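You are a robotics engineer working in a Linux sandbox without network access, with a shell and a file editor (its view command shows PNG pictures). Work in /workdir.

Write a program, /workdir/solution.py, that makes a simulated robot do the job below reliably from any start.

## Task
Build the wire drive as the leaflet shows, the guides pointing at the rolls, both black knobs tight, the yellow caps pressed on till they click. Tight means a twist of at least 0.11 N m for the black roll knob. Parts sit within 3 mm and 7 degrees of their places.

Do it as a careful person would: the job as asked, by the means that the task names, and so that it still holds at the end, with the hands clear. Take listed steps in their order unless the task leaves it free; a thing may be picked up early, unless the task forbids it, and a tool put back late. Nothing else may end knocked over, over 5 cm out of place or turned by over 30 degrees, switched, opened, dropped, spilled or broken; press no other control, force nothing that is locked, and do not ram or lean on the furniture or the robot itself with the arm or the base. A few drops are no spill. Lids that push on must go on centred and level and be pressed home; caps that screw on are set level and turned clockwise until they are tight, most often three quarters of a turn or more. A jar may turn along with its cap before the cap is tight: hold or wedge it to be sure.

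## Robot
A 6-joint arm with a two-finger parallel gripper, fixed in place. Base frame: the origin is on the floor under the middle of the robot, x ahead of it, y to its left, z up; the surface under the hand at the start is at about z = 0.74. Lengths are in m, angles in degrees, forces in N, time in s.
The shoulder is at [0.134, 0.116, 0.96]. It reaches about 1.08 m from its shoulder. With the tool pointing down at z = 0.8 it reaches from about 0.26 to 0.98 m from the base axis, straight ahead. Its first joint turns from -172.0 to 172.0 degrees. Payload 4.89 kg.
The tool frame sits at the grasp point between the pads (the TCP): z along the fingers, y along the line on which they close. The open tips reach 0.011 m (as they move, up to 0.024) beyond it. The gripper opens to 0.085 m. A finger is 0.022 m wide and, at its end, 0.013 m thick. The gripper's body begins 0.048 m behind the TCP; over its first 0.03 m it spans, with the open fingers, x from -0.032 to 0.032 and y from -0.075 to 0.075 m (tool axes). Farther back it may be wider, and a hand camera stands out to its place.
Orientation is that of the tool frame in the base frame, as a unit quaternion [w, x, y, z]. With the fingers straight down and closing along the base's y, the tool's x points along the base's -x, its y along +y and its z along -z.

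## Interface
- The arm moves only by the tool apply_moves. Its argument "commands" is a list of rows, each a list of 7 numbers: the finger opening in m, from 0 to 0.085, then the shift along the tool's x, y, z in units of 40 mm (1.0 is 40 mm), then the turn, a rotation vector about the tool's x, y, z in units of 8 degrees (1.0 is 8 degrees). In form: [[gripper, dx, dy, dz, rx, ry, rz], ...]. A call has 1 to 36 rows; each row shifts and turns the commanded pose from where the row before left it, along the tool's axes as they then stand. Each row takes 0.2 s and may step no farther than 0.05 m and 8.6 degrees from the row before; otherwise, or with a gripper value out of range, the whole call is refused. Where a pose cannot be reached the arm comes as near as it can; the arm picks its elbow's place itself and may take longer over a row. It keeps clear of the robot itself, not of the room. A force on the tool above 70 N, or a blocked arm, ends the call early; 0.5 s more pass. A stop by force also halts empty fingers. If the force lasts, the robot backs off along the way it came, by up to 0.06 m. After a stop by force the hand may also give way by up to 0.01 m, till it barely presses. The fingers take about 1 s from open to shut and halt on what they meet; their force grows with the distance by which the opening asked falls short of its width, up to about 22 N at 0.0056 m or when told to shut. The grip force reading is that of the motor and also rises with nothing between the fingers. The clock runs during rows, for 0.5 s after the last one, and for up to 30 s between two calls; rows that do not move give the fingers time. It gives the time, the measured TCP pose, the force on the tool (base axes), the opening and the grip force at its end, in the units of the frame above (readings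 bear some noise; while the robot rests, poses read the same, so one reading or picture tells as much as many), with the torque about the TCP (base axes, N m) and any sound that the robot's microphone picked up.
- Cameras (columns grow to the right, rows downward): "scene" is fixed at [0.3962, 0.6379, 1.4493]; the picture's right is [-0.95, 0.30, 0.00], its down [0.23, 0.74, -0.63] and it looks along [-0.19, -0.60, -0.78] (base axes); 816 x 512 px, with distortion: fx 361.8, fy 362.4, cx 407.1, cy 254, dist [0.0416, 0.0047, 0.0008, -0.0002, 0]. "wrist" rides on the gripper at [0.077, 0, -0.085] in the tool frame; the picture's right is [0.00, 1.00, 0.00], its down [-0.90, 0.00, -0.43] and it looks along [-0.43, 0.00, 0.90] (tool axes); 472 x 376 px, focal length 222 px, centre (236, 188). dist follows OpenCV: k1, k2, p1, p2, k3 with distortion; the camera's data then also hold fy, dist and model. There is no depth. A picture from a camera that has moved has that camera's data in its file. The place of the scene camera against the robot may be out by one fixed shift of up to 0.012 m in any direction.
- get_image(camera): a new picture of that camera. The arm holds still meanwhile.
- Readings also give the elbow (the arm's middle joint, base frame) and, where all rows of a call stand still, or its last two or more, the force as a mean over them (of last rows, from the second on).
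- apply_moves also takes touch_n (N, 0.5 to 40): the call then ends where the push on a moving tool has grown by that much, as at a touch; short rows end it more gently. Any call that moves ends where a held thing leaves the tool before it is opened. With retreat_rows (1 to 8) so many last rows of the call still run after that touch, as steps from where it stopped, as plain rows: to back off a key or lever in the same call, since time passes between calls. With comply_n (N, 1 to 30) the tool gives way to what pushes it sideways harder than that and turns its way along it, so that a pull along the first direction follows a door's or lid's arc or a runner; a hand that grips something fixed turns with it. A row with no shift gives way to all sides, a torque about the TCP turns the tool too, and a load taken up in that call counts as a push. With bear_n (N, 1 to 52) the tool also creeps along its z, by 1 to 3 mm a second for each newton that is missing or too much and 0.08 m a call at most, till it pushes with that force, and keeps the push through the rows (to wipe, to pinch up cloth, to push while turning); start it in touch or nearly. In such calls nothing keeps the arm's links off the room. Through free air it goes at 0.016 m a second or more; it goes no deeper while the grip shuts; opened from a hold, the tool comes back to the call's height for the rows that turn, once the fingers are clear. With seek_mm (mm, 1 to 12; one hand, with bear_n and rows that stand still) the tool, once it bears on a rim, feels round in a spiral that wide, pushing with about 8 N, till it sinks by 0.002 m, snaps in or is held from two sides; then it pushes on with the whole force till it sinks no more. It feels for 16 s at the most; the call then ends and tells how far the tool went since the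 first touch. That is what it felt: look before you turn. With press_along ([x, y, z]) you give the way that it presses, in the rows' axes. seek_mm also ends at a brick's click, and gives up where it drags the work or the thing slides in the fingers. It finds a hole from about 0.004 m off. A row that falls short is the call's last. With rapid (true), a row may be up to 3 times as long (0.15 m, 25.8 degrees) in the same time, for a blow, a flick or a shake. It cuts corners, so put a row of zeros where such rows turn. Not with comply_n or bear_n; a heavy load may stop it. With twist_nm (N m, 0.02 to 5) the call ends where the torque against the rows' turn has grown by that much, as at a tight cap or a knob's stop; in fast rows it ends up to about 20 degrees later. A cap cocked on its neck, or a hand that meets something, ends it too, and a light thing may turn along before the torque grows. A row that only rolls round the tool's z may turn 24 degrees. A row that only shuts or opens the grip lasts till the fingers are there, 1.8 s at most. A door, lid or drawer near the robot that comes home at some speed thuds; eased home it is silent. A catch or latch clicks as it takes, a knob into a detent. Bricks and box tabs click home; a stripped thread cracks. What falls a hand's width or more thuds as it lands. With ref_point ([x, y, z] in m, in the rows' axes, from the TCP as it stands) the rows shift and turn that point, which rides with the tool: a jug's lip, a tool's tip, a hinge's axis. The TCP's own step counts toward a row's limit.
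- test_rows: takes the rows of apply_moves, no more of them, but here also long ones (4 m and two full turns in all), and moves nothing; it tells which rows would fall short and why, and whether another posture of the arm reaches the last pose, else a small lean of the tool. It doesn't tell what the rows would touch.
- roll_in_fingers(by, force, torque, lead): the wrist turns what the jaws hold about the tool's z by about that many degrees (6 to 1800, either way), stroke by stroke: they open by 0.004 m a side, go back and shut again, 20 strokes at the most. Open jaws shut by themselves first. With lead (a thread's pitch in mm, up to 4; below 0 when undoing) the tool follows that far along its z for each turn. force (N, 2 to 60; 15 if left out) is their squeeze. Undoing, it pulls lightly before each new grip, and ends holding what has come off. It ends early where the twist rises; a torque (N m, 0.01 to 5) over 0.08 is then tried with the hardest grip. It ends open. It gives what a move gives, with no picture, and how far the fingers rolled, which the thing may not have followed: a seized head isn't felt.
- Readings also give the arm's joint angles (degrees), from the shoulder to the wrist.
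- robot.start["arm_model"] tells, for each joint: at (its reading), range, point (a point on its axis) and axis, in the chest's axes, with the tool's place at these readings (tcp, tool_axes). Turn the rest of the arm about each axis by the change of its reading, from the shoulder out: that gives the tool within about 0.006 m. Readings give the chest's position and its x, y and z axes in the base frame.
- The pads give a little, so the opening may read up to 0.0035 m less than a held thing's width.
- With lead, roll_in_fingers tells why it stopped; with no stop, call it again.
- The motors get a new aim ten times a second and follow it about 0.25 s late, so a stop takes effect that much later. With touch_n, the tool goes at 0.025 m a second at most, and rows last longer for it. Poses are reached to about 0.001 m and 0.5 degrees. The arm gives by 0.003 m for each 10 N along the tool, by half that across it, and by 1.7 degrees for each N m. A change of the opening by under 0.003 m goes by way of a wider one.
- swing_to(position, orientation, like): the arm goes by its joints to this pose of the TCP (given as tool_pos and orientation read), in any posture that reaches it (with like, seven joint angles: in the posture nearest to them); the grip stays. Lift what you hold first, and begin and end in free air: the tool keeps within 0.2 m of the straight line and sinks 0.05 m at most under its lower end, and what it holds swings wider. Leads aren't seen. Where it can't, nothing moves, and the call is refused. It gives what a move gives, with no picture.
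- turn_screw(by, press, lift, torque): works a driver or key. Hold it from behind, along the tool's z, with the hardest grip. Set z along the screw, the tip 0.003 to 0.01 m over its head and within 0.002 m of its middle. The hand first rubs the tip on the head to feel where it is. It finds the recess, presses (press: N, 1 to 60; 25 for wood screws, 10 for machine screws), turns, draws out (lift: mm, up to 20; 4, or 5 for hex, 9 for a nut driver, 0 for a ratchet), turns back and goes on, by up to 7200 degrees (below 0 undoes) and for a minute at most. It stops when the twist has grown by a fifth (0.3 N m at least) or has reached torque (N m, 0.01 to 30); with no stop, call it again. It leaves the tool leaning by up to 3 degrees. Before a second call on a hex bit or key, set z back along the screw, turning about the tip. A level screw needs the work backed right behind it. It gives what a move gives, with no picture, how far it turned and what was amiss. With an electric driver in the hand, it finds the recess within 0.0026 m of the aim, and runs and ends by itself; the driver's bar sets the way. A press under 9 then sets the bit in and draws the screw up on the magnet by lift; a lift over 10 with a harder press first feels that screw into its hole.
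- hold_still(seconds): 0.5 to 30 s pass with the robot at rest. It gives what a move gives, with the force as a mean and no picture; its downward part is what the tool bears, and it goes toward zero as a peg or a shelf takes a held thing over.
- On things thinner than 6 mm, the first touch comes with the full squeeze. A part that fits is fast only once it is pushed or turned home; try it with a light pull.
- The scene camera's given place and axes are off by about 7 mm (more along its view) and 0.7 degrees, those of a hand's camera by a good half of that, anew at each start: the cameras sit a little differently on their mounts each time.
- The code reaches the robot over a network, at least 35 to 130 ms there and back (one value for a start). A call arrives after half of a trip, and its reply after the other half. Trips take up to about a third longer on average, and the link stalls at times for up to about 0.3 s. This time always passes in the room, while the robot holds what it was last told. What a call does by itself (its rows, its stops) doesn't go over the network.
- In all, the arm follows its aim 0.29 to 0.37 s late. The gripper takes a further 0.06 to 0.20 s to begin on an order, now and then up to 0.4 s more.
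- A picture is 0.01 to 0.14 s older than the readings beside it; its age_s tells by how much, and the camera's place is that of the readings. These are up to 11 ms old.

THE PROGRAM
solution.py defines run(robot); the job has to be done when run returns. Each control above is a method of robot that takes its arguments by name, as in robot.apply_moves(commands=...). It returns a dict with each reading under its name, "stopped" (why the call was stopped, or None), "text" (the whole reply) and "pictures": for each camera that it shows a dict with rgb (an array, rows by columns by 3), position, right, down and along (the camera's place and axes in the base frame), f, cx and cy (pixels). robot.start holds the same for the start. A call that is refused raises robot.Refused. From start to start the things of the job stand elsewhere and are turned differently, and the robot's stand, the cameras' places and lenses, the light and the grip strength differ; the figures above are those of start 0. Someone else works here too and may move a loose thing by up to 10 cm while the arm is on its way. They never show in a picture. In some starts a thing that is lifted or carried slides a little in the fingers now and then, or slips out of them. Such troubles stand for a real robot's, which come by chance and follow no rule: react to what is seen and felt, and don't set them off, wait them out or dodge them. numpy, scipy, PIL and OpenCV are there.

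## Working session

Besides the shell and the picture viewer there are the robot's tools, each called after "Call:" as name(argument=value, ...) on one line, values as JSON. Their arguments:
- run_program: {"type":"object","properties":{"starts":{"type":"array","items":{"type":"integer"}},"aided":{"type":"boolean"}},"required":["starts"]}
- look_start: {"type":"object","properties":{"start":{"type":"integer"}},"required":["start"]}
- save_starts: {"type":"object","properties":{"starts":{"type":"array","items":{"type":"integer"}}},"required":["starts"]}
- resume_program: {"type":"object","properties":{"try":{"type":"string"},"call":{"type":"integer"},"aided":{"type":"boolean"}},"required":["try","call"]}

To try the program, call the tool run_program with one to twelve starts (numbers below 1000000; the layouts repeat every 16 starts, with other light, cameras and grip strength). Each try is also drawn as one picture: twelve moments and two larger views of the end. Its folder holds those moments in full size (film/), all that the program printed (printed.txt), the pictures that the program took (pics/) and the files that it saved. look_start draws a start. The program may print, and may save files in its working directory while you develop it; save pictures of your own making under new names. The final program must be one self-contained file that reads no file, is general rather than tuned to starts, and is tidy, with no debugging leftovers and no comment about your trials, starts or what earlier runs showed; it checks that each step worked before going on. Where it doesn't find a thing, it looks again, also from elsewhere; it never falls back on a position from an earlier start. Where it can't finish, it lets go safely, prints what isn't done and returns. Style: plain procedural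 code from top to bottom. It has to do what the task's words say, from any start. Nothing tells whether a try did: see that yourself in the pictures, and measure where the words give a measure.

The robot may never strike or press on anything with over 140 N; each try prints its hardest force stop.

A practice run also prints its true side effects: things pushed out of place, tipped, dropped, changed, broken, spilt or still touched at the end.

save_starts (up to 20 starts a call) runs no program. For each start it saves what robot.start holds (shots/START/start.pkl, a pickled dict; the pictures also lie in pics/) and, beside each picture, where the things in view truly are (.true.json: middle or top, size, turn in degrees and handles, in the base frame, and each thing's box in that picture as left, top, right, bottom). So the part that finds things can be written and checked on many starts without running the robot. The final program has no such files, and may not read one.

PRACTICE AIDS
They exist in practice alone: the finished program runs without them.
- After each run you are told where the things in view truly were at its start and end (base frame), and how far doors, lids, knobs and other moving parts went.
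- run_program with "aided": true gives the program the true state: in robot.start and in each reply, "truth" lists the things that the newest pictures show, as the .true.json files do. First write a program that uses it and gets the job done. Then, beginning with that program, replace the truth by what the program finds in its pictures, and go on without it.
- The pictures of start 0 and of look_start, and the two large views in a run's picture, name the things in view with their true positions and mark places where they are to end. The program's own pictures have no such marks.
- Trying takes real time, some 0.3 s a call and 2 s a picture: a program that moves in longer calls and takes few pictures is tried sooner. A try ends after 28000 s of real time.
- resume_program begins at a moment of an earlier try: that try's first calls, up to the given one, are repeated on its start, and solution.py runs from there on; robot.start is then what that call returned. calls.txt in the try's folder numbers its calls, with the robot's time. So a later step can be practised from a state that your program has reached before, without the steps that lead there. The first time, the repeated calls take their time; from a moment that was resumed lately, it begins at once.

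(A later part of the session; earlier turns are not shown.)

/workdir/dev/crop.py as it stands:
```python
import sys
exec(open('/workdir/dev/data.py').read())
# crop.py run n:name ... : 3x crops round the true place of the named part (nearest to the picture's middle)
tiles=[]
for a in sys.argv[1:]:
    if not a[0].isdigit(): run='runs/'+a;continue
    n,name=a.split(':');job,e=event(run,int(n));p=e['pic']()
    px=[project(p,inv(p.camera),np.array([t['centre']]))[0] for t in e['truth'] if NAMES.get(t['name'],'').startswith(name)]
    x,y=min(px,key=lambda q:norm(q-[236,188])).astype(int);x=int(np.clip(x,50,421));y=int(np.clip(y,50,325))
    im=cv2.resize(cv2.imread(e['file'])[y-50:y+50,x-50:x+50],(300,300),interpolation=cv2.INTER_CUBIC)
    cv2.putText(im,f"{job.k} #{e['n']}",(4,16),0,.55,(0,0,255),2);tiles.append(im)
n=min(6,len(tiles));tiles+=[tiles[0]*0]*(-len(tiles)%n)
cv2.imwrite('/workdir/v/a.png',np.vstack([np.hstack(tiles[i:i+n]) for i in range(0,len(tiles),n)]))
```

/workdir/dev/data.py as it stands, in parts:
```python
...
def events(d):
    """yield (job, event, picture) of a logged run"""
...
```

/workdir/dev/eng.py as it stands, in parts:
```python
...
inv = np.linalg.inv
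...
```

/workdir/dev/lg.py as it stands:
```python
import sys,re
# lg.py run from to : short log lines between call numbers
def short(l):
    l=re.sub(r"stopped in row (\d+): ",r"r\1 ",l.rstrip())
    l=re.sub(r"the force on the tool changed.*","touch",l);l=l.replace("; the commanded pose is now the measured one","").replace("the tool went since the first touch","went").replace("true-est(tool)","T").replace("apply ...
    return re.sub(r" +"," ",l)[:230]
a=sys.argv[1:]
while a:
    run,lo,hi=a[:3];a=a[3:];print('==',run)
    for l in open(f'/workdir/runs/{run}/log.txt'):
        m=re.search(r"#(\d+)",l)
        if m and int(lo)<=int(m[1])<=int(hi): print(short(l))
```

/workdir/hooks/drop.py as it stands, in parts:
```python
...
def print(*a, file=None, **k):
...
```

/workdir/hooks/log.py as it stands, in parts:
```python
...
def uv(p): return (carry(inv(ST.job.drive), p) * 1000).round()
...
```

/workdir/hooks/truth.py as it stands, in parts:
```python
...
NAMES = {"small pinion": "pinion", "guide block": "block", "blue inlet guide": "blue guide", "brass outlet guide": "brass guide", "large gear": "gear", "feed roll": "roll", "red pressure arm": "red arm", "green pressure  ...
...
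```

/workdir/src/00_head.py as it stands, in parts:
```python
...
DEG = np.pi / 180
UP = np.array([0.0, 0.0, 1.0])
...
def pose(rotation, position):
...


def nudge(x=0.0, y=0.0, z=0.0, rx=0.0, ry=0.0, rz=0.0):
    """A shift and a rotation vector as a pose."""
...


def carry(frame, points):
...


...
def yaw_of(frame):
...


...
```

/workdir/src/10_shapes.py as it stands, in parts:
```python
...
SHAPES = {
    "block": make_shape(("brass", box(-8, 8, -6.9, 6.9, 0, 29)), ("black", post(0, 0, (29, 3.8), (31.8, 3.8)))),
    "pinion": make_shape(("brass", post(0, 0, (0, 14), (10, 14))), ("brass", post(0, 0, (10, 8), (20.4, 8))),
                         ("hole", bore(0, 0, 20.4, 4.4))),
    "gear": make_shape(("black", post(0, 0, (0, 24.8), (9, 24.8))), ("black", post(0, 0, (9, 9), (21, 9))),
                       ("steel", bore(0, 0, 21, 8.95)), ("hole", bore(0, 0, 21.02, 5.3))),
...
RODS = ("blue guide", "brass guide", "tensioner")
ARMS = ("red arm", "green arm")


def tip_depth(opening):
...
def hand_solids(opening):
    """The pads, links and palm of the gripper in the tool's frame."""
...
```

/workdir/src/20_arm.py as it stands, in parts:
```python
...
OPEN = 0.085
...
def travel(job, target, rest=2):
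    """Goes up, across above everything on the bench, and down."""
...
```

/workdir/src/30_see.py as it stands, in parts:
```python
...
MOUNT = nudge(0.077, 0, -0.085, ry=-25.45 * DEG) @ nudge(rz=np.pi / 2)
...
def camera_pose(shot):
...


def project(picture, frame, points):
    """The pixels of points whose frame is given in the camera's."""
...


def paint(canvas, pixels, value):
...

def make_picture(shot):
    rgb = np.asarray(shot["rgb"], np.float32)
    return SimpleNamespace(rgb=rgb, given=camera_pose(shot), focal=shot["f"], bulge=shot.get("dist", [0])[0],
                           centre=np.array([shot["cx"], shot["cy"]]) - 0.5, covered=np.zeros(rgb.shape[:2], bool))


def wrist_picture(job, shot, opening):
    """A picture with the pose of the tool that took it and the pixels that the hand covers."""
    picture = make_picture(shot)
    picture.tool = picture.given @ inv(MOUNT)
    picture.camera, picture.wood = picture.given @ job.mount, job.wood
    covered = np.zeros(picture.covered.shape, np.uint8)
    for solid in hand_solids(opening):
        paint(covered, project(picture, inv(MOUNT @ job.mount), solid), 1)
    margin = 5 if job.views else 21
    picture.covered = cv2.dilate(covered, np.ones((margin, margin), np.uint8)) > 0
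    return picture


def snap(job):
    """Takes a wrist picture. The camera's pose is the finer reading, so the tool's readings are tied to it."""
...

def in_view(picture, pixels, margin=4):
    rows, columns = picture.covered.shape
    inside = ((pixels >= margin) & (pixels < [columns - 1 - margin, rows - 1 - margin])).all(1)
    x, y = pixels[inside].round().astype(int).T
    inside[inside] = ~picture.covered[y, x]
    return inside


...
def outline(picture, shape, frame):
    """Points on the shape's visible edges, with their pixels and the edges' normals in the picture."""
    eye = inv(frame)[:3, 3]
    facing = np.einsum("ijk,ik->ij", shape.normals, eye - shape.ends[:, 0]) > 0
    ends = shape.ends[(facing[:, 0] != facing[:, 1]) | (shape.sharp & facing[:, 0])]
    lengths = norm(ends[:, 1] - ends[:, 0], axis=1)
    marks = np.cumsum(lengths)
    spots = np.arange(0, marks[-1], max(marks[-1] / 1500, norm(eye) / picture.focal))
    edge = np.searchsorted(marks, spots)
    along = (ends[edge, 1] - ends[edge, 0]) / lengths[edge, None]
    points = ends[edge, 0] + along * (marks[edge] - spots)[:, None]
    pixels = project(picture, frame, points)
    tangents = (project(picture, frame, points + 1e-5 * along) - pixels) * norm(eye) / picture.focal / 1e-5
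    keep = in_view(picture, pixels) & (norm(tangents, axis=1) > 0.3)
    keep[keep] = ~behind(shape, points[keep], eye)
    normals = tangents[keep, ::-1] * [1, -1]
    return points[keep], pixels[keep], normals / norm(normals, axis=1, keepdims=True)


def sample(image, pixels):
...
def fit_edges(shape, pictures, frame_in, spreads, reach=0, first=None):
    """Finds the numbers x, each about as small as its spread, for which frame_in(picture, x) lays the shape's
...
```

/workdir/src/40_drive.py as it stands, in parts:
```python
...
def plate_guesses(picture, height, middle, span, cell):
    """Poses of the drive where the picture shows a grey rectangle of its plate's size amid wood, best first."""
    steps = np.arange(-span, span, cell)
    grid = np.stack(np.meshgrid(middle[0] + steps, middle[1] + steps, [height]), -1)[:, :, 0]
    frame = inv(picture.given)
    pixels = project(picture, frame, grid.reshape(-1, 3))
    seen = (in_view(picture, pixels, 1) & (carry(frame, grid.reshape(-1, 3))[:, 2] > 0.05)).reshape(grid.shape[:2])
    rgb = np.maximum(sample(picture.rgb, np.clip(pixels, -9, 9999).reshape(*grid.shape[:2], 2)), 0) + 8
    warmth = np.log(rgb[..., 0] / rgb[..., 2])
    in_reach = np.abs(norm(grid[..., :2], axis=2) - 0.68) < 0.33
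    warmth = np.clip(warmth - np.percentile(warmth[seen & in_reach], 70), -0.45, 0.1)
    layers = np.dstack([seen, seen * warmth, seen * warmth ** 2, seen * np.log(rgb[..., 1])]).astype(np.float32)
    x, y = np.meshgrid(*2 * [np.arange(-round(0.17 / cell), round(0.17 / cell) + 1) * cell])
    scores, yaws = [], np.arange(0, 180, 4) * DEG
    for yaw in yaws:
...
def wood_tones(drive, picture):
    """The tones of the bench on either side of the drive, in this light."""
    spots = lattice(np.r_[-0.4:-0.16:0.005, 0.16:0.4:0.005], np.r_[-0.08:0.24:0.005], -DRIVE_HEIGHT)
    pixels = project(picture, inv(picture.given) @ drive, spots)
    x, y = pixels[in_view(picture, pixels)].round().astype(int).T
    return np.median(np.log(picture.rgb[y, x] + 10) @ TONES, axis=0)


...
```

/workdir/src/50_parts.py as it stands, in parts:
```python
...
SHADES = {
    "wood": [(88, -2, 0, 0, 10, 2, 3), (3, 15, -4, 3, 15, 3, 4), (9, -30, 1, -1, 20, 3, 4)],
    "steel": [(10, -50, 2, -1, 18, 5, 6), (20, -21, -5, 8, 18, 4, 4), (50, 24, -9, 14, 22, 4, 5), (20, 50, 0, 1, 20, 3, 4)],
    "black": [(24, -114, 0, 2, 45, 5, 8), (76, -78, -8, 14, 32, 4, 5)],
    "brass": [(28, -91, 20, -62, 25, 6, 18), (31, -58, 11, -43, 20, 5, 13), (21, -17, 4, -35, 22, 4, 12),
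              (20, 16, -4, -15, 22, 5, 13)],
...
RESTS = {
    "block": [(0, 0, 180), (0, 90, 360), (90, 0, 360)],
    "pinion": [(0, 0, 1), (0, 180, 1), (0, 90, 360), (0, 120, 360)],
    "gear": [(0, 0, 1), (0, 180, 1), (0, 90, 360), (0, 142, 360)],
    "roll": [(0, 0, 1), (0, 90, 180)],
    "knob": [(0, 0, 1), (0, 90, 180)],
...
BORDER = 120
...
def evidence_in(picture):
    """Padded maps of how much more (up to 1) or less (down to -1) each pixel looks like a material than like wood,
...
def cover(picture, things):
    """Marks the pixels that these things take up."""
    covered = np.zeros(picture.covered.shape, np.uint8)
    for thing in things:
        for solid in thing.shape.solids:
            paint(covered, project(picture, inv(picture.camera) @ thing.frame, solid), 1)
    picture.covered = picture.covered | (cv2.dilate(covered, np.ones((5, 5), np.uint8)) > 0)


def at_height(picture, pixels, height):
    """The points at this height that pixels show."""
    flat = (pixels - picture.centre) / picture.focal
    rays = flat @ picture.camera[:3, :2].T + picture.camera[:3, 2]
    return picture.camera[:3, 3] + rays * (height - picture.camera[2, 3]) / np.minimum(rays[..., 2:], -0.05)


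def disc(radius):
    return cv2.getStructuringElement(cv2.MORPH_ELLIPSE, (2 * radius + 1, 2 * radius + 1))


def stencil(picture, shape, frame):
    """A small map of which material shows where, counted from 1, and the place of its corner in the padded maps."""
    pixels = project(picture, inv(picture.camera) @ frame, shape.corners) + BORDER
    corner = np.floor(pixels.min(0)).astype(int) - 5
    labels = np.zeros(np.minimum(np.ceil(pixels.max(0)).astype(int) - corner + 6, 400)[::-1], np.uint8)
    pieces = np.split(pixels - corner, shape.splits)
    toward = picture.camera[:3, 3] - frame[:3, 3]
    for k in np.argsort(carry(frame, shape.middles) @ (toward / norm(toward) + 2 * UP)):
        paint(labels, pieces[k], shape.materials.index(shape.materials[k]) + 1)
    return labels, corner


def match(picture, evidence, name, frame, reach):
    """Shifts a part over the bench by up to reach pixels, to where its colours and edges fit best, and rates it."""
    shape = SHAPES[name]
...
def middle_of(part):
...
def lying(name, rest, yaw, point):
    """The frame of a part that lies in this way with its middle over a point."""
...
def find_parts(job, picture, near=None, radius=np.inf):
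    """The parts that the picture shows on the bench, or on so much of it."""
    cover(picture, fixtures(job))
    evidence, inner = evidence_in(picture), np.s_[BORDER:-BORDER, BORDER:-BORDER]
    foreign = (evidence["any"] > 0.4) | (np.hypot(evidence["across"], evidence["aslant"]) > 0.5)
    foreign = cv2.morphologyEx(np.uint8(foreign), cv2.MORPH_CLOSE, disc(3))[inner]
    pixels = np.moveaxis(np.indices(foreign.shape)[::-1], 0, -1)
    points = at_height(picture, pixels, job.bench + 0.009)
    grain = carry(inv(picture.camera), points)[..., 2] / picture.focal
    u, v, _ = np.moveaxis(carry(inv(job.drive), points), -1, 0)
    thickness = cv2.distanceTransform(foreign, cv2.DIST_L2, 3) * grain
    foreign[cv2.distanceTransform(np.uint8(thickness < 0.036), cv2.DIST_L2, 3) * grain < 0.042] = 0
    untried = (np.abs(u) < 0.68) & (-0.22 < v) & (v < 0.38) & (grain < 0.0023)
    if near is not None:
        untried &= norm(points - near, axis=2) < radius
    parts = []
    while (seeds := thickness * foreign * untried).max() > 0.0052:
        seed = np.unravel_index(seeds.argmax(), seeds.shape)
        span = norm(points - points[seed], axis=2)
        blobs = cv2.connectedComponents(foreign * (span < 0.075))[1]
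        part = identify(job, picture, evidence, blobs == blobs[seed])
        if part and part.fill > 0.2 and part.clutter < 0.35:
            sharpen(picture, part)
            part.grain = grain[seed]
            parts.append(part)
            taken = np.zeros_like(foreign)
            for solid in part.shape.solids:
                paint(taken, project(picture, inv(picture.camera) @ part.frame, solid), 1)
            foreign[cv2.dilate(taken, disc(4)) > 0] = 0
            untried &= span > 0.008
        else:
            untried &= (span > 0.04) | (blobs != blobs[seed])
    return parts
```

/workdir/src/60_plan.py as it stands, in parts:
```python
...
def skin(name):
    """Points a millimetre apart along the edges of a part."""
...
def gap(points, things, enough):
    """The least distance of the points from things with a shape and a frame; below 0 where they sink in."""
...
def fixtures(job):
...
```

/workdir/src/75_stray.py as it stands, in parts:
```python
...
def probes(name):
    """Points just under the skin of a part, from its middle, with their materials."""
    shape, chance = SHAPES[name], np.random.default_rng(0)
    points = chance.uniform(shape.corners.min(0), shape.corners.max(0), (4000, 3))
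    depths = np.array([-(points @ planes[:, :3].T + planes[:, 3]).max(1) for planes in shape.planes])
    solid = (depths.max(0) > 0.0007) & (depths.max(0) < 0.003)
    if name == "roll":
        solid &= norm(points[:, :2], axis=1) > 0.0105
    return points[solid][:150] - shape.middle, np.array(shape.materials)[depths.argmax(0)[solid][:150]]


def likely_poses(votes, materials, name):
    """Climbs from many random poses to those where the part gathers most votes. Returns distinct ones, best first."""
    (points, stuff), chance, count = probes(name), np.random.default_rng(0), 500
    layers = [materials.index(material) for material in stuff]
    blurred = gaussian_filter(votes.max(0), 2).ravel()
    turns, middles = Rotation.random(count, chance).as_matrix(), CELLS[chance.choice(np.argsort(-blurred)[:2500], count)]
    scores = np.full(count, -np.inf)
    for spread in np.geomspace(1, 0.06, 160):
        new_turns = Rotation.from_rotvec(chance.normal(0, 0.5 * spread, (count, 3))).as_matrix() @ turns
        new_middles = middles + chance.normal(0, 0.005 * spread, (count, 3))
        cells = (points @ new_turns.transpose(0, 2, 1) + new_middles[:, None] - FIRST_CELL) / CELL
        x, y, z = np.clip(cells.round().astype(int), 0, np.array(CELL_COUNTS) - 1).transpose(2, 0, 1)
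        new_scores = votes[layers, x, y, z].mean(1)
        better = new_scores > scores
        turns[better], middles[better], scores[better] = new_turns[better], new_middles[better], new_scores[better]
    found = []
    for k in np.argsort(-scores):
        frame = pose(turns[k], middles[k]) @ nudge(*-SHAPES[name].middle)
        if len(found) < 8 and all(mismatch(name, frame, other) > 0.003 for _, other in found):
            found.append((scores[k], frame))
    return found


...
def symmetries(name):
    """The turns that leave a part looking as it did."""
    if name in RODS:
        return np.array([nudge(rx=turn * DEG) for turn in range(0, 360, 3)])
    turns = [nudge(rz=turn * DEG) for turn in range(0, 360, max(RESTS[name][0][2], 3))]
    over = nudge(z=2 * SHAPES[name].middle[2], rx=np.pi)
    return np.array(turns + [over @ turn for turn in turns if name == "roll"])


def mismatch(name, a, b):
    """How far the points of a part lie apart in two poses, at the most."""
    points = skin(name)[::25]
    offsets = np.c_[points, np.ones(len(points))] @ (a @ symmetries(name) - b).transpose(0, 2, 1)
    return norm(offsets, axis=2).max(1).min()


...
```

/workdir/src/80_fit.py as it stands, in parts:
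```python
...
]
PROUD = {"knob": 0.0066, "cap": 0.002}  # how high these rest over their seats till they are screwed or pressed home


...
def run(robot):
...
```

View /workdir/v/a.png

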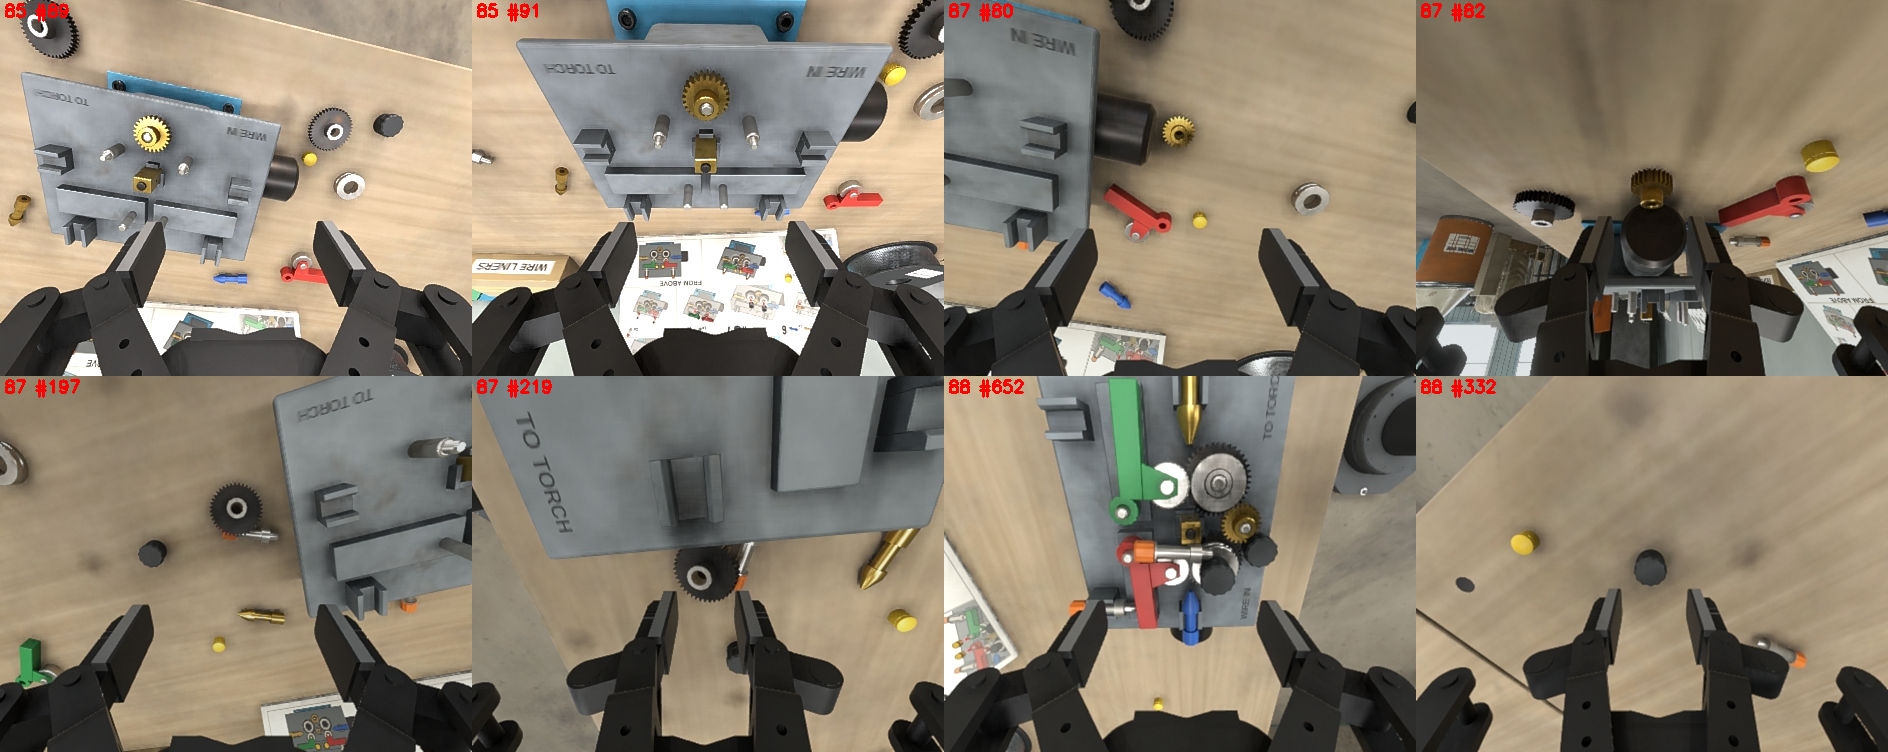

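```bash
cd /workdir && sed -i "s/if not a\[0\].isdigit(): run/if ':' not in a: run/" dev/crop.py && OMP_NUM_THREADS=1 python3 dev/crop.py 019_start88 347:knob 349:knob 354:knob 405:knob 407:knob 411:knob && echo ok
```

```text
ok
```

View /workdir/v/a.png

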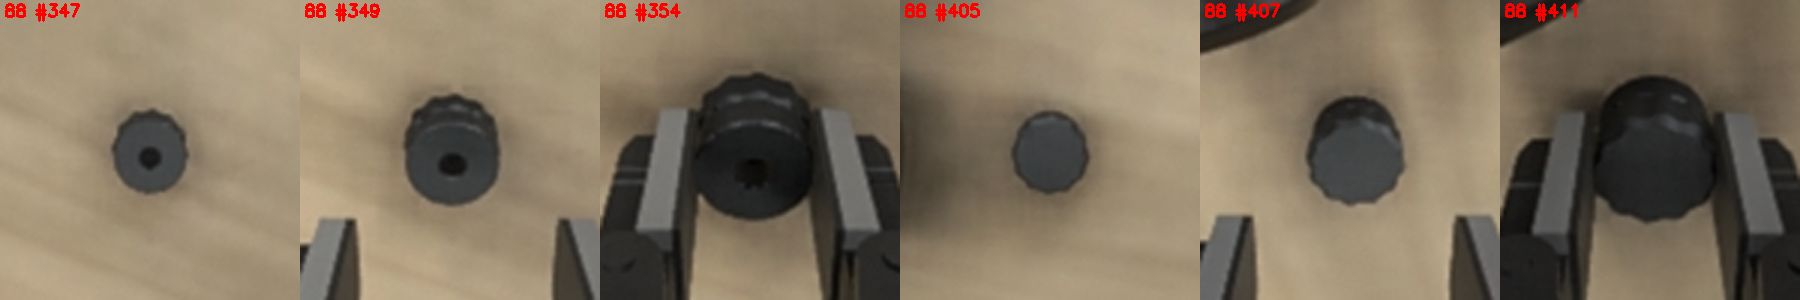

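```bash
cd /workdir && grep -ho "heard[^|]*\|[^|]*snap[^|]*" runs/01[5789]_*/log.txt | sed -E 's/.*(heard|stopped)/\1/' | sort | uniq -c | sort -rn | head; python3 dev/lg.py 017_start55 160 200 | grep -B1 -A3 "touch_n\|bear" | cut -c1-170 | head -24; grep -h -B4 "SEAT cap" runs/017_start5[456]/log.txt | grep -E "bear|lowered" | cut -c1-190
```

```text
     37 heard: snap
      7 heard: thud
      2 heard: thud 
      2 heard: snap 
== 017_start55
 310.1 #161 {'touch_n': 3} uv [-106. 19. 42.] op 0.0146 F [-0.3, 1.0, 0.3] r5 touch
 317.8 #163 hold slid 0.3 turned 0.3 s0.49 op14.6 T [ 0.9 -0.2 0.1] dyaw -0 tilt=0
 317.8 #163 lowered [-0.3 0.5 0.8 0.1 -0.2 0. ]
 321.7 #166 SEAT blue guide True s0.52 [0.1 0.1 0.2 0.8] T [ 0.7 -0.7 -0.7] dyaw -0 tilt=0 cpu 61
--
 346.5 #178 hold slid 0.2 turned 0.1 s0.53 op14.4 T [-1. 0.4 -0.1] dyaw 1 tilt=0
 349.3 #181 {'touch_n': 3} uv [109. 19. 41.] op 0.0144 F [1.2, -0.8, -0.9] r4 touch
 356.7 #183 hold slid 0.2 turned 0.1 s0.56 op14.4 T [-0.3 0. -0.3] dyaw 1 tilt=0
 356.7 #183 lowered [-0.7 -0.1 0.4 -0.1 0.2 0. ]
 360.1 #186 SEAT brass guide True s0.58 [-0.3 0. 1. 0.1] T [-1. 0.1 -0.7] dyaw -0 tilt=0 cpu 63
1026.6 #408   lowered [-0.3 -0.1  1.3 -0.3 -0.2  0. ]
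1055.6 #428   lowered [ 0.4  0.1  1.9  0.  -0.1 -0. ]
1055.6 #429       apply_moves {'bear_n': 13} uv [16. 65. 55.] op 0.0154 F [-4.4, -4.8, 13.6] heard: snap
 991.5 #371   lowered [ 0.1  0.   2.   0.1 -0.2 -0. ]
 991.5 #372       apply_moves {'bear_n': 13} uv [-15.  65.  54.] op 0.0161 F [-2.2, -2.5, 12.4] heard: snap
1019.6 #391   lowered [ 0.3  0.6  1.8 -0.3  0.2 -0.2]
1019.6 #392       apply_moves {'bear_n': 13} uv [17. 64. 51.] op 0.0162 F [-2.0, -2.3, 14.6] heard: snap
1044.3 #417   lowered [-0.3 -0.2  1.7  0.3  0.   0.1]
1044.3 #418       apply_moves {'bear_n': 13} uv [-17.  64.  54.] op 0.0159 F [-2.6, 1.9, 14.5] heard: snap
1073.4 #437   lowered [-0.  -0.5  1.7  0.1  0.3 -0.2]
1073.4 #438       apply_moves {'bear_n': 13} uv [15. 65. 51.] op 0.0159 F [-1.8, 2.5, 14.5] heard: snap
```

```bash
cd /workdir && rm src/75_stray.py && cat > src/55_anyhow.py <<'E'
# ---------------------------------------------------------------- finding a part that has fallen and lies anyhow

CELL = 0.002


def pixel_grid(picture):
    return np.moveaxis(np.indices(picture.covered.shape)[::-1], 0, -1)


def backdrop(picture, things):
    """Notes in the picture how far off these things are at each pixel, and returns the material that shows there."""
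    rays = np.dstack([(pixel_grid(picture) - picture.centre) / picture.focal, np.ones(picture.covered.shape)])
    picture.depth, stuff = np.full(picture.covered.shape, np.inf), np.full(picture.covered.shape, "wood", object)
    for thing in things:
        frame = inv(picture.camera) @ thing.frame
        for material, solid, planes in zip(thing.shape.materials, thing.shape.solids, thing.shape.planes):
            area, faces = silhouette(picture, frame, [solid]), planes @ inv(frame)
            faces, depth = faces[faces[:, 3] > 0], np.full(area.shape, np.inf)
            depth[area] = (faces[:, 3] / np.maximum(-rays[area] @ faces[:, :3].T, 1e-6)).max(1, initial=0)
            stuff[depth < picture.depth] = material
            picture.depth = np.minimum(picture.depth, depth)
    return stuff


def changes(job, old, new):
    """The pixels that differ from an old picture of the bare drive, taken from the same place."""
    points = at_height(new, pixel_grid(new), job.drive[2, 3] + 0.01)
    before = sample(old.rgb, project(old, inv(old.given @ job.mount), points.reshape(-1, 3)).reshape(*points.shape[:2], 2))
    before, now = cv2.GaussianBlur(before, (0, 0), 0.8), cv2.GaussianBlur(new.rgb, (0, 0), 0.8)
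    change = np.maximum(now - cv2.dilate(before, disc(1)), cv2.erode(before, disc(1)) - now).max(2)
    return change > 0.08 * (before.mean(2) + 60)


def pixel_votes(job, picture, materials):
    """For each material, how far each pixel shows it where something else was to be expected (-1 to 1)."""
    evidence = {key: value[BORDER:-BORDER, BORDER:-BORDER] for key, value in evidence_in(picture).items()}
    like = {key: evidence[key] > np.maximum(evidence["any"] - 0.3, -0.34) for key in SHADES if key != "wood"}
    like.update(wood=evidence["any"] < 0.2, hole=True)
    backdrop(picture, fixtures(job)[:1])
    bare = picture.depth
    stuff = backdrop(picture, fixtures(job) + job.loose)
    expected = np.any([(cv2.dilate(np.uint8(stuff == key), disc(1)) > 0) & like[key] for key in like], axis=0)
    if picture.before:
        expected = np.where(np.isfinite(bare) & (bare == picture.depth), ~changes(job, picture.before, picture), expected)
    return np.array([np.where(expected, 0.8 * like[key] - 1, like[key]) for key in materials])


def room_votes(job, pictures, materials, room):
    """The mean of the votes for each material and each cell of the room, from the pictures that see the cell."""
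    cells = CELL * np.indices(room.counts).reshape(3, -1).T
    votes, counts = np.zeros((len(materials), len(cells)), np.float32), np.zeros(len(cells))
    for picture in pictures:
        maps, frame = pixel_votes(job, picture, materials), inv(picture.camera) @ room.frame
        pixels = project(picture, frame, cells)
        seen = in_view(picture, pixels, carry(frame, cells)[:, 2])
        x, y = pixels[seen].round().astype(int).T
        counts += seen
        votes[:, seen] += maps[:, y, x]
    votes = np.where(counts > 0, votes / np.maximum(counts, 3), -1)
    return gaussian_filter(votes.reshape(-1, *room.counts), (0, 0.7, 0.7, 0.7))


@cache
def probes(name):
    """Points just under the skin of a part, from its middle, with their materials."""
    shape, chance = SHAPES[name], np.random.default_rng(0)
    points = chance.uniform(shape.corners.min(0), shape.corners.max(0), (4000, 3))
    depths = np.array([-(points @ planes[:, :3].T + planes[:, 3]).max(1) for planes in shape.planes])
    solid = (depths.max(0) > 0.0007) & (depths.max(0) < 0.003)
    if name == "roll":
        solid &= norm(points[:, :2], axis=1) > 0.0105
    return points[solid][:150] - shape.middle, np.array(shape.materials)[depths.argmax(0)[solid][:150]]


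def likely_poses(votes, materials, name):
    """Climbs from many random poses to those where the part gathers most votes. Returns distinct ones, best first."""
    (points, stuff), chance, count = probes(name), np.random.default_rng(0), 500
    layers, counts = [materials.index(material) for material in stuff], np.array(votes.shape[1:])
    blurred = gaussian_filter(votes[layers[::10]].mean(0), 2).ravel()
    middles = CELL * np.column_stack(np.unravel_index(chance.choice(np.argsort(-blurred)[:2500], count), counts))
    turns, scores = Rotation.random(count, chance).as_matrix(), np.full(count, -np.inf)
    for spread in np.geomspace(1, 0.06, 160):
        new_turns = Rotation.from_rotvec(chance.normal(0, 0.5 * spread, (count, 3))).as_matrix() @ turns
        new_middles = middles + chance.normal(0, 0.005 * spread, (count, 3))
        cells = ((points @ new_turns.transpose(0, 2, 1) + new_middles[:, None]) / CELL).round().astype(int)
        x, y, z = np.clip(cells, 0, counts - 1).transpose(2, 0, 1)
        new_scores = np.where(((cells >= 0) & (cells < counts)).all(2), votes[layers, x, y, z], -1).mean(1)
        better = new_scores > scores
        turns[better], middles[better], scores[better] = new_turns[better], new_middles[better], new_scores[better]
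    found = []
    for k in np.argsort(-scores):
        frame = pose(turns[k], middles[k]) @ nudge(*-SHAPES[name].middle)
        if len(found) < 10 and all(mismatch(name, frame, other) > 0.004 for _, other in found):
            found.append((scores[k], frame))
    return found


@cache
def symmetries(name):
    """The turns that leave a part looking as it did."""
    if name in RODS:
        return np.array([nudge(rx=turn * DEG) for turn in range(0, 360, 3)])
    turns = [nudge(rz=turn * DEG) for turn in range(0, 360, max(RESTS[name][0][2], 3))]
    return np.array(turns + [turned_over(name) @ turn for turn in turns if name == "roll"])


def turned_over(name):
    return nudge(z=2 * SHAPES[name].middle[2], rx=np.pi)


def mismatch(name, a, b):
    """How far the points of a part lie apart in two poses, at the most."""
    points = skin(name)[::25]
    offsets = np.c_[points, np.ones(len(points))] @ (a @ symmetries(name) - b).transpose(0, 2, 1)
    return norm(offsets, axis=2).max(1).min()


def fit_pose(pictures, name, guess):
    """Refines a part's pose by its edges. Returns the support and the pose."""
    shape, x = SHAPES[name], None

    def frame_for(x):
        return guess @ nudge(*shape.middle) @ nudge(*x) @ nudge(*-shape.middle)

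    for _ in range(2):
        x, support = fit_edges(shape, pictures, lambda picture, x: inv(picture.camera) @ frame_for(x),
                               3 * [0.001] + 3 * [0.06], first=x)
    return support, frame_for(x)


def hole_on_top(pictures, name, frame):
    """Whether the ends of a knob or cap show that its hole is where this frame has its top."""
    turns, proof = np.arange(12) * np.pi / 6, 0
    for picture, (height, side) in product(pictures, ((2 * SHAPES[name].middle[2], 1), (0, -1))):
        end = inv(picture.camera) @ frame @ nudge(z=height)
        facing = side * inv(end)[2, 3] / norm(end[:3, 3])
        points = np.vstack([radius * np.c_[np.cos(turns), np.sin(turns), 0 * turns] for radius in (0.0012, 0.0058)])
        pixels = project(picture, end, points)
        if facing > 0.3 and in_view(picture, pixels, carry(end, points)[:, 2]).all():
            core, ring = np.median(sample(picture.rgb, pixels.reshape(2, -1, 2)).mean(2), axis=1) + 5
            proof += side * facing * np.clip(np.log(ring / core) - 0.15, -0.15, 0.15)
    return proof > 0


def fallen_part(job, pictures, name, room, hint=None):
    """The part of this kind that the pictures show in a room of cells, resting on something, if there is one."""
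    materials, found = sorted(set(probes(name)[1])), []
    guesses = [(score, room.frame @ frame) for score, frame in
               likely_poses(room_votes(job, pictures, materials, room), materials, name)]
    for score, guess in guesses + ([(guesses[0][0], hint)] if hint is not None else []):
        support, frame = fit_pose(pictures, name, guess)
        points = carry(frame, skin(name)[::3])
        if abs(gap(points, fixtures(job) + job.loose, points[:, 2].min() - job.bench)) < 0.004:
            found.append((support + 0.5 * score, support, score, frame))
    _, support, score, frame = max(found, key=lambda each: each[0], default=(0, 0, 0, np.eye(4)))
    job.dbg = support, score, frame
    if support < 0.2 or support + score < 0.6:
        return None
    if name in PROUD and hole_on_top(pictures, name, frame):
        frame = frame @ turned_over(name)
    frame = max(frame @ symmetries(name), key=lambda frame: frame[2, 2])
    part = SimpleNamespace(name=name, shape=SHAPES[name], frame=frame, support=support, seen=1, fill=0.6, grain=0.001)
    flat = lying(name, (0, 0), yaw_of(frame), middle_of(part) * [1, 1, 0] + job.bench * UP)
    part.upright = mismatch(name, frame, flat) < 0.003
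    part.frame = flat if part.upright else frame
    return part


def view_drive(job):
    """Pictures of the drive from the places where it was first measured."""
    job.grip, pictures = OPEN, []
    for old in job.views:
        travel(job, old.tool)
        pictures.append(snap(job))
        pictures[-1].before = old
    return pictures


def search_drive(job, name):
    room = SimpleNamespace(frame=job.drive @ nudge(-0.134, -0.072, -0.006), counts=(135, 106, 38))
    return fallen_part(job, view_drive(job), name, room)


def examine(job, part):
    """Looks at a fallen part from all round. Returns it as it truly lies, if it's there."""
    middle = middle_of(part)
    pictures = [look_closely(job, part, range(turn - 45, turn + 46, 15), (35, 25, 15)) for turn in (-115, -40, 40, 115)]
    room = SimpleNamespace(frame=nudge(*middle[:2] - 0.07, job.bench), counts=(71, 71, 32))
    return fallen_part(job, pictures, part.name, room, part.frame)


E
python3 - <<'E'
import re
def sub(f,a,b,n=1):
    s=open(f).read();assert a in s,(f,a);open(f,'w').write(s.replace(a,b) if n==0 else s.replace(a,b,n))
f='src/30_see.py'
sub(f,'''def make_picture(shot):
    rgb = np.asarray(shot["rgb"], np.float32)
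    return SimpleNamespace(rgb=rgb, given=camera_pose(shot), focal=shot["f"], bulge=shot.get("dist", [0])[0],
                           centre=np.array([shot["cx"], shot["cy"]]) - 0.5, covered=np.zeros(rgb.shape[:2], bool))
''','''def disc(radius):
    return cv2.getStructuringElement(cv2.MORPH_ELLIPSE, (2 * radius + 1, 2 * radius + 1))


def silhouette(picture, frame, solids, margin=0):
    """The pixels that solids take up, with a margin."""
    area = np.zeros(picture.covered.shape, np.uint8)
    for solid in solids:
        paint(area, project(picture, frame, solid), 1)
    return cv2.dilate(area, disc(margin)) > 0


def make_picture(shot):
    rgb = np.asarray(shot["rgb"], np.float32)
    return SimpleNamespace(rgb=rgb, given=camera_pose(shot), focal=shot["f"], bulge=shot.get("dist", [0])[0],
                           centre=np.array([shot["cx"], shot["cy"]]) - 0.5, covered=np.zeros(rgb.shape[:2], bool),
                           depth=np.full(rgb.shape[:2], np.inf), before=None)
''')
sub(f,'''    covered = np.zeros(picture.covered.shape, np.uint8)
    for solid in hand_solids(opening):
        paint(covered, project(picture, inv(MOUNT @ job.mount), solid), 1)
    margin = 5 if job.views else 21
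    picture.covered = cv2.dilate(covered, np.ones((margin, margin), np.uint8)) > 0
''','''    picture.covered = silhouette(picture, inv(MOUNT @ job.mount), hand_solids(opening), 2 if job.views else 11)
''')
sub(f,'''def in_view(picture, pixels, margin=4):
    rows, columns = picture.covered.shape
    inside = ((pixels >= margin) & (pixels < [columns - 1 - margin, rows - 1 - margin])).all(1)
    x, y = pixels[inside].round().astype(int).T
    inside[inside] = ~picture.covered[y, x]
    return inside
''','''def in_view(picture, pixels, depths=None):
    """Which pixels are in the picture and not covered; with depths, also not behind what is known to stand there."""
    rows, columns = picture.covered.shape
    inside = ((pixels >= 3) & (pixels < [columns - 4, rows - 4])).all(1)
    x, y = pixels[inside].round().astype(int).T
    inside[inside] = ~picture.covered[y, x] & (depths is None or depths[inside] < picture.depth[y, x] + 0.0015)
    return inside
''')
sub(f,"keep = in_view(picture, pixels) & (norm","keep = in_view(picture, pixels, carry(frame, points)[:, 2]) & (norm")
sub('src/40_drive.py',"in_view(picture, pixels, 1)","in_view(picture, pixels)")
f='src/50_parts.py'
sub(f,'''    covered = np.zeros(picture.covered.shape, np.uint8)
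    for thing in things:
        for solid in thing.shape.solids:
            paint(covered, project(picture, inv(picture.camera) @ thing.frame, solid), 1)
    picture.covered = picture.covered | (cv2.dilate(covered, np.ones((5, 5), np.uint8)) > 0)
''','''    for thing in things:
        picture.covered |= silhouette(picture, inv(picture.camera) @ thing.frame, thing.shape.solids, 2)
''')
sub(f,'''def disc(radius):
    return cv2.getStructuringElement(cv2.MORPH_ELLIPSE, (2 * radius + 1, 2 * radius + 1))


''','')
sub(f,'''            taken = np.zeros_like(foreign)
            for solid in part.shape.solids:
                paint(taken, project(picture, inv(picture.camera) @ part.frame, solid), 1)
            foreign[cv2.dilate(taken, disc(4)) > 0] = 0
''','''            foreign[silhouette(picture, inv(picture.camera) @ part.frame, part.shape.solids, 4)] = 0
''')
sub(f,'''    pixels = np.moveaxis(np.indices(foreign.shape)[::-1], 0, -1)
    points = at_height(picture, pixels, job.bench + 0.009)
''','''    points = at_height(picture, pixel_grid(picture), job.bench + 0.009)
''')
pg='''def pixel_grid(picture):
    return np.moveaxis(np.indices(picture.covered.shape)[::-1], 0, -1)


'''
sub('src/55_anyhow.py',pg,'')
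sub(f,'def at_height(',pg+'def at_height(')
sub('src/10_shapes.py','ARMS = ("red arm", "green arm")\n','ARMS = ("red arm", "green arm")\nPROUD = {"knob": 0.0066, "cap": 0.002}  # how high these rest over their seats till they are screwed or pressed home\n')
sub('src/80_fit.py','PROUD = {"knob": 0.0066, "cap": 0.002}  # how high these rest over their seats till they are screwed or pressed home\n','')
E
cat > dev/t19.py <<'E'
import sys,time
exec(open('/workdir/dev/data.py').read())
# replays the stray searches of logged runs: t19.py run[:n] ...
for a in sys.argv[1:]:
    d='runs/'+a.split(':')[0];only=[int(x) for x in a.split(':')[1:]];E=list(events(d))
    for i,(job,e) in enumerate(E):
        if 'stray' not in e or only and e['n'] not in only: continue
        name=e['stray'];k=e.get('count',6);pics=[x['pic']() for _,x in E[i-k+1:i+1]]
        job.loose=[SimpleNamespace(name=n,shape=SHAPES[n],frame=f) for n,f in e.get('loose',[])]
        room=e.get('room') or SimpleNamespace(frame=job.drive @ nudge(-0.134, -0.072, -0.006), counts=(135, 106, 38))
        if k==6:
            for p,o in zip(pics,job.views): p.before=o
        t0=time.process_time();r=fallen_part(job,pics,name,room,e.get('hint'));s,sc,f=job.dbg;f=r.frame if r else f
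        c=carry(f,SHAPES[name].middle);T=[t for _,x in E[i-k+1:i+1] for t in x['truth'] if NAMES.get(t['name'])==name]
        t=min(T,key=lambda t:norm(t['centre']-c),default=None);uv=lambda p:(carry(inv(job.drive),p)*1000).round()
        print(job.k,e['n'],name,k,'FOUND' if r else 'none',f"s{s:.2f} sc{sc:.2f}",uv(c),f"lean{np.arccos(np.clip(f[2,2],-1,1))/DEG:.0f}",r and r.upright,'true',t and (uv(t['centre']),t['tilt']),f"{time.process_time()-t0:.0f}s",flush=True)
E
cat dev/lib.py; nproc
```

```text
import glob,json,pickle,sys,time,os
for _f in sorted(glob.glob('/workdir/src/*.py')): exec(compile(open(_f).read(),_f,'exec'))
np.set_printoptions(suppress=True,linewidth=170,precision=4)
def shot_of(path):
    c=json.load(open(path.replace('.png','.json')));c={k:(np.array(v) if isinstance(v,list) else v) for k,v in c.items()}
    c['rgb']=cv2.imread(path)[:,:,::-1].copy();return c
def overlay(pic,items,z=3,crop=None):
    uv=[outline(pic,s,f)[1] for s,f in items];uv=np.vstack(uv) if uv else np.zeros((0,2))
    lo,hi=(np.array(crop[:2]),np.array(crop[2:])) if crop is not None else (np.zeros(2,int),np.array(pic.rgb.shape[1::-1]))
    rgb=pic.rgb.copy();m=pic.covered.astype(np.uint8);rgb[(m-cv2.erode(m,np.ones((3,3))))>0]=(0,255,255)
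    im=cv2.resize(rgb[lo[1]:hi[1],lo[0]:hi[0],::-1].astype(np.uint8),None,fx=z,fy=z,interpolation=cv2.INTER_CUBIC)
    for q in (uv-lo+.5)*z-.5: cv2.circle(im,(int(round(q[0])),int(round(q[1]))),1 if z>2.5 else 0,(255,0,255),-1)
    return im
2
```

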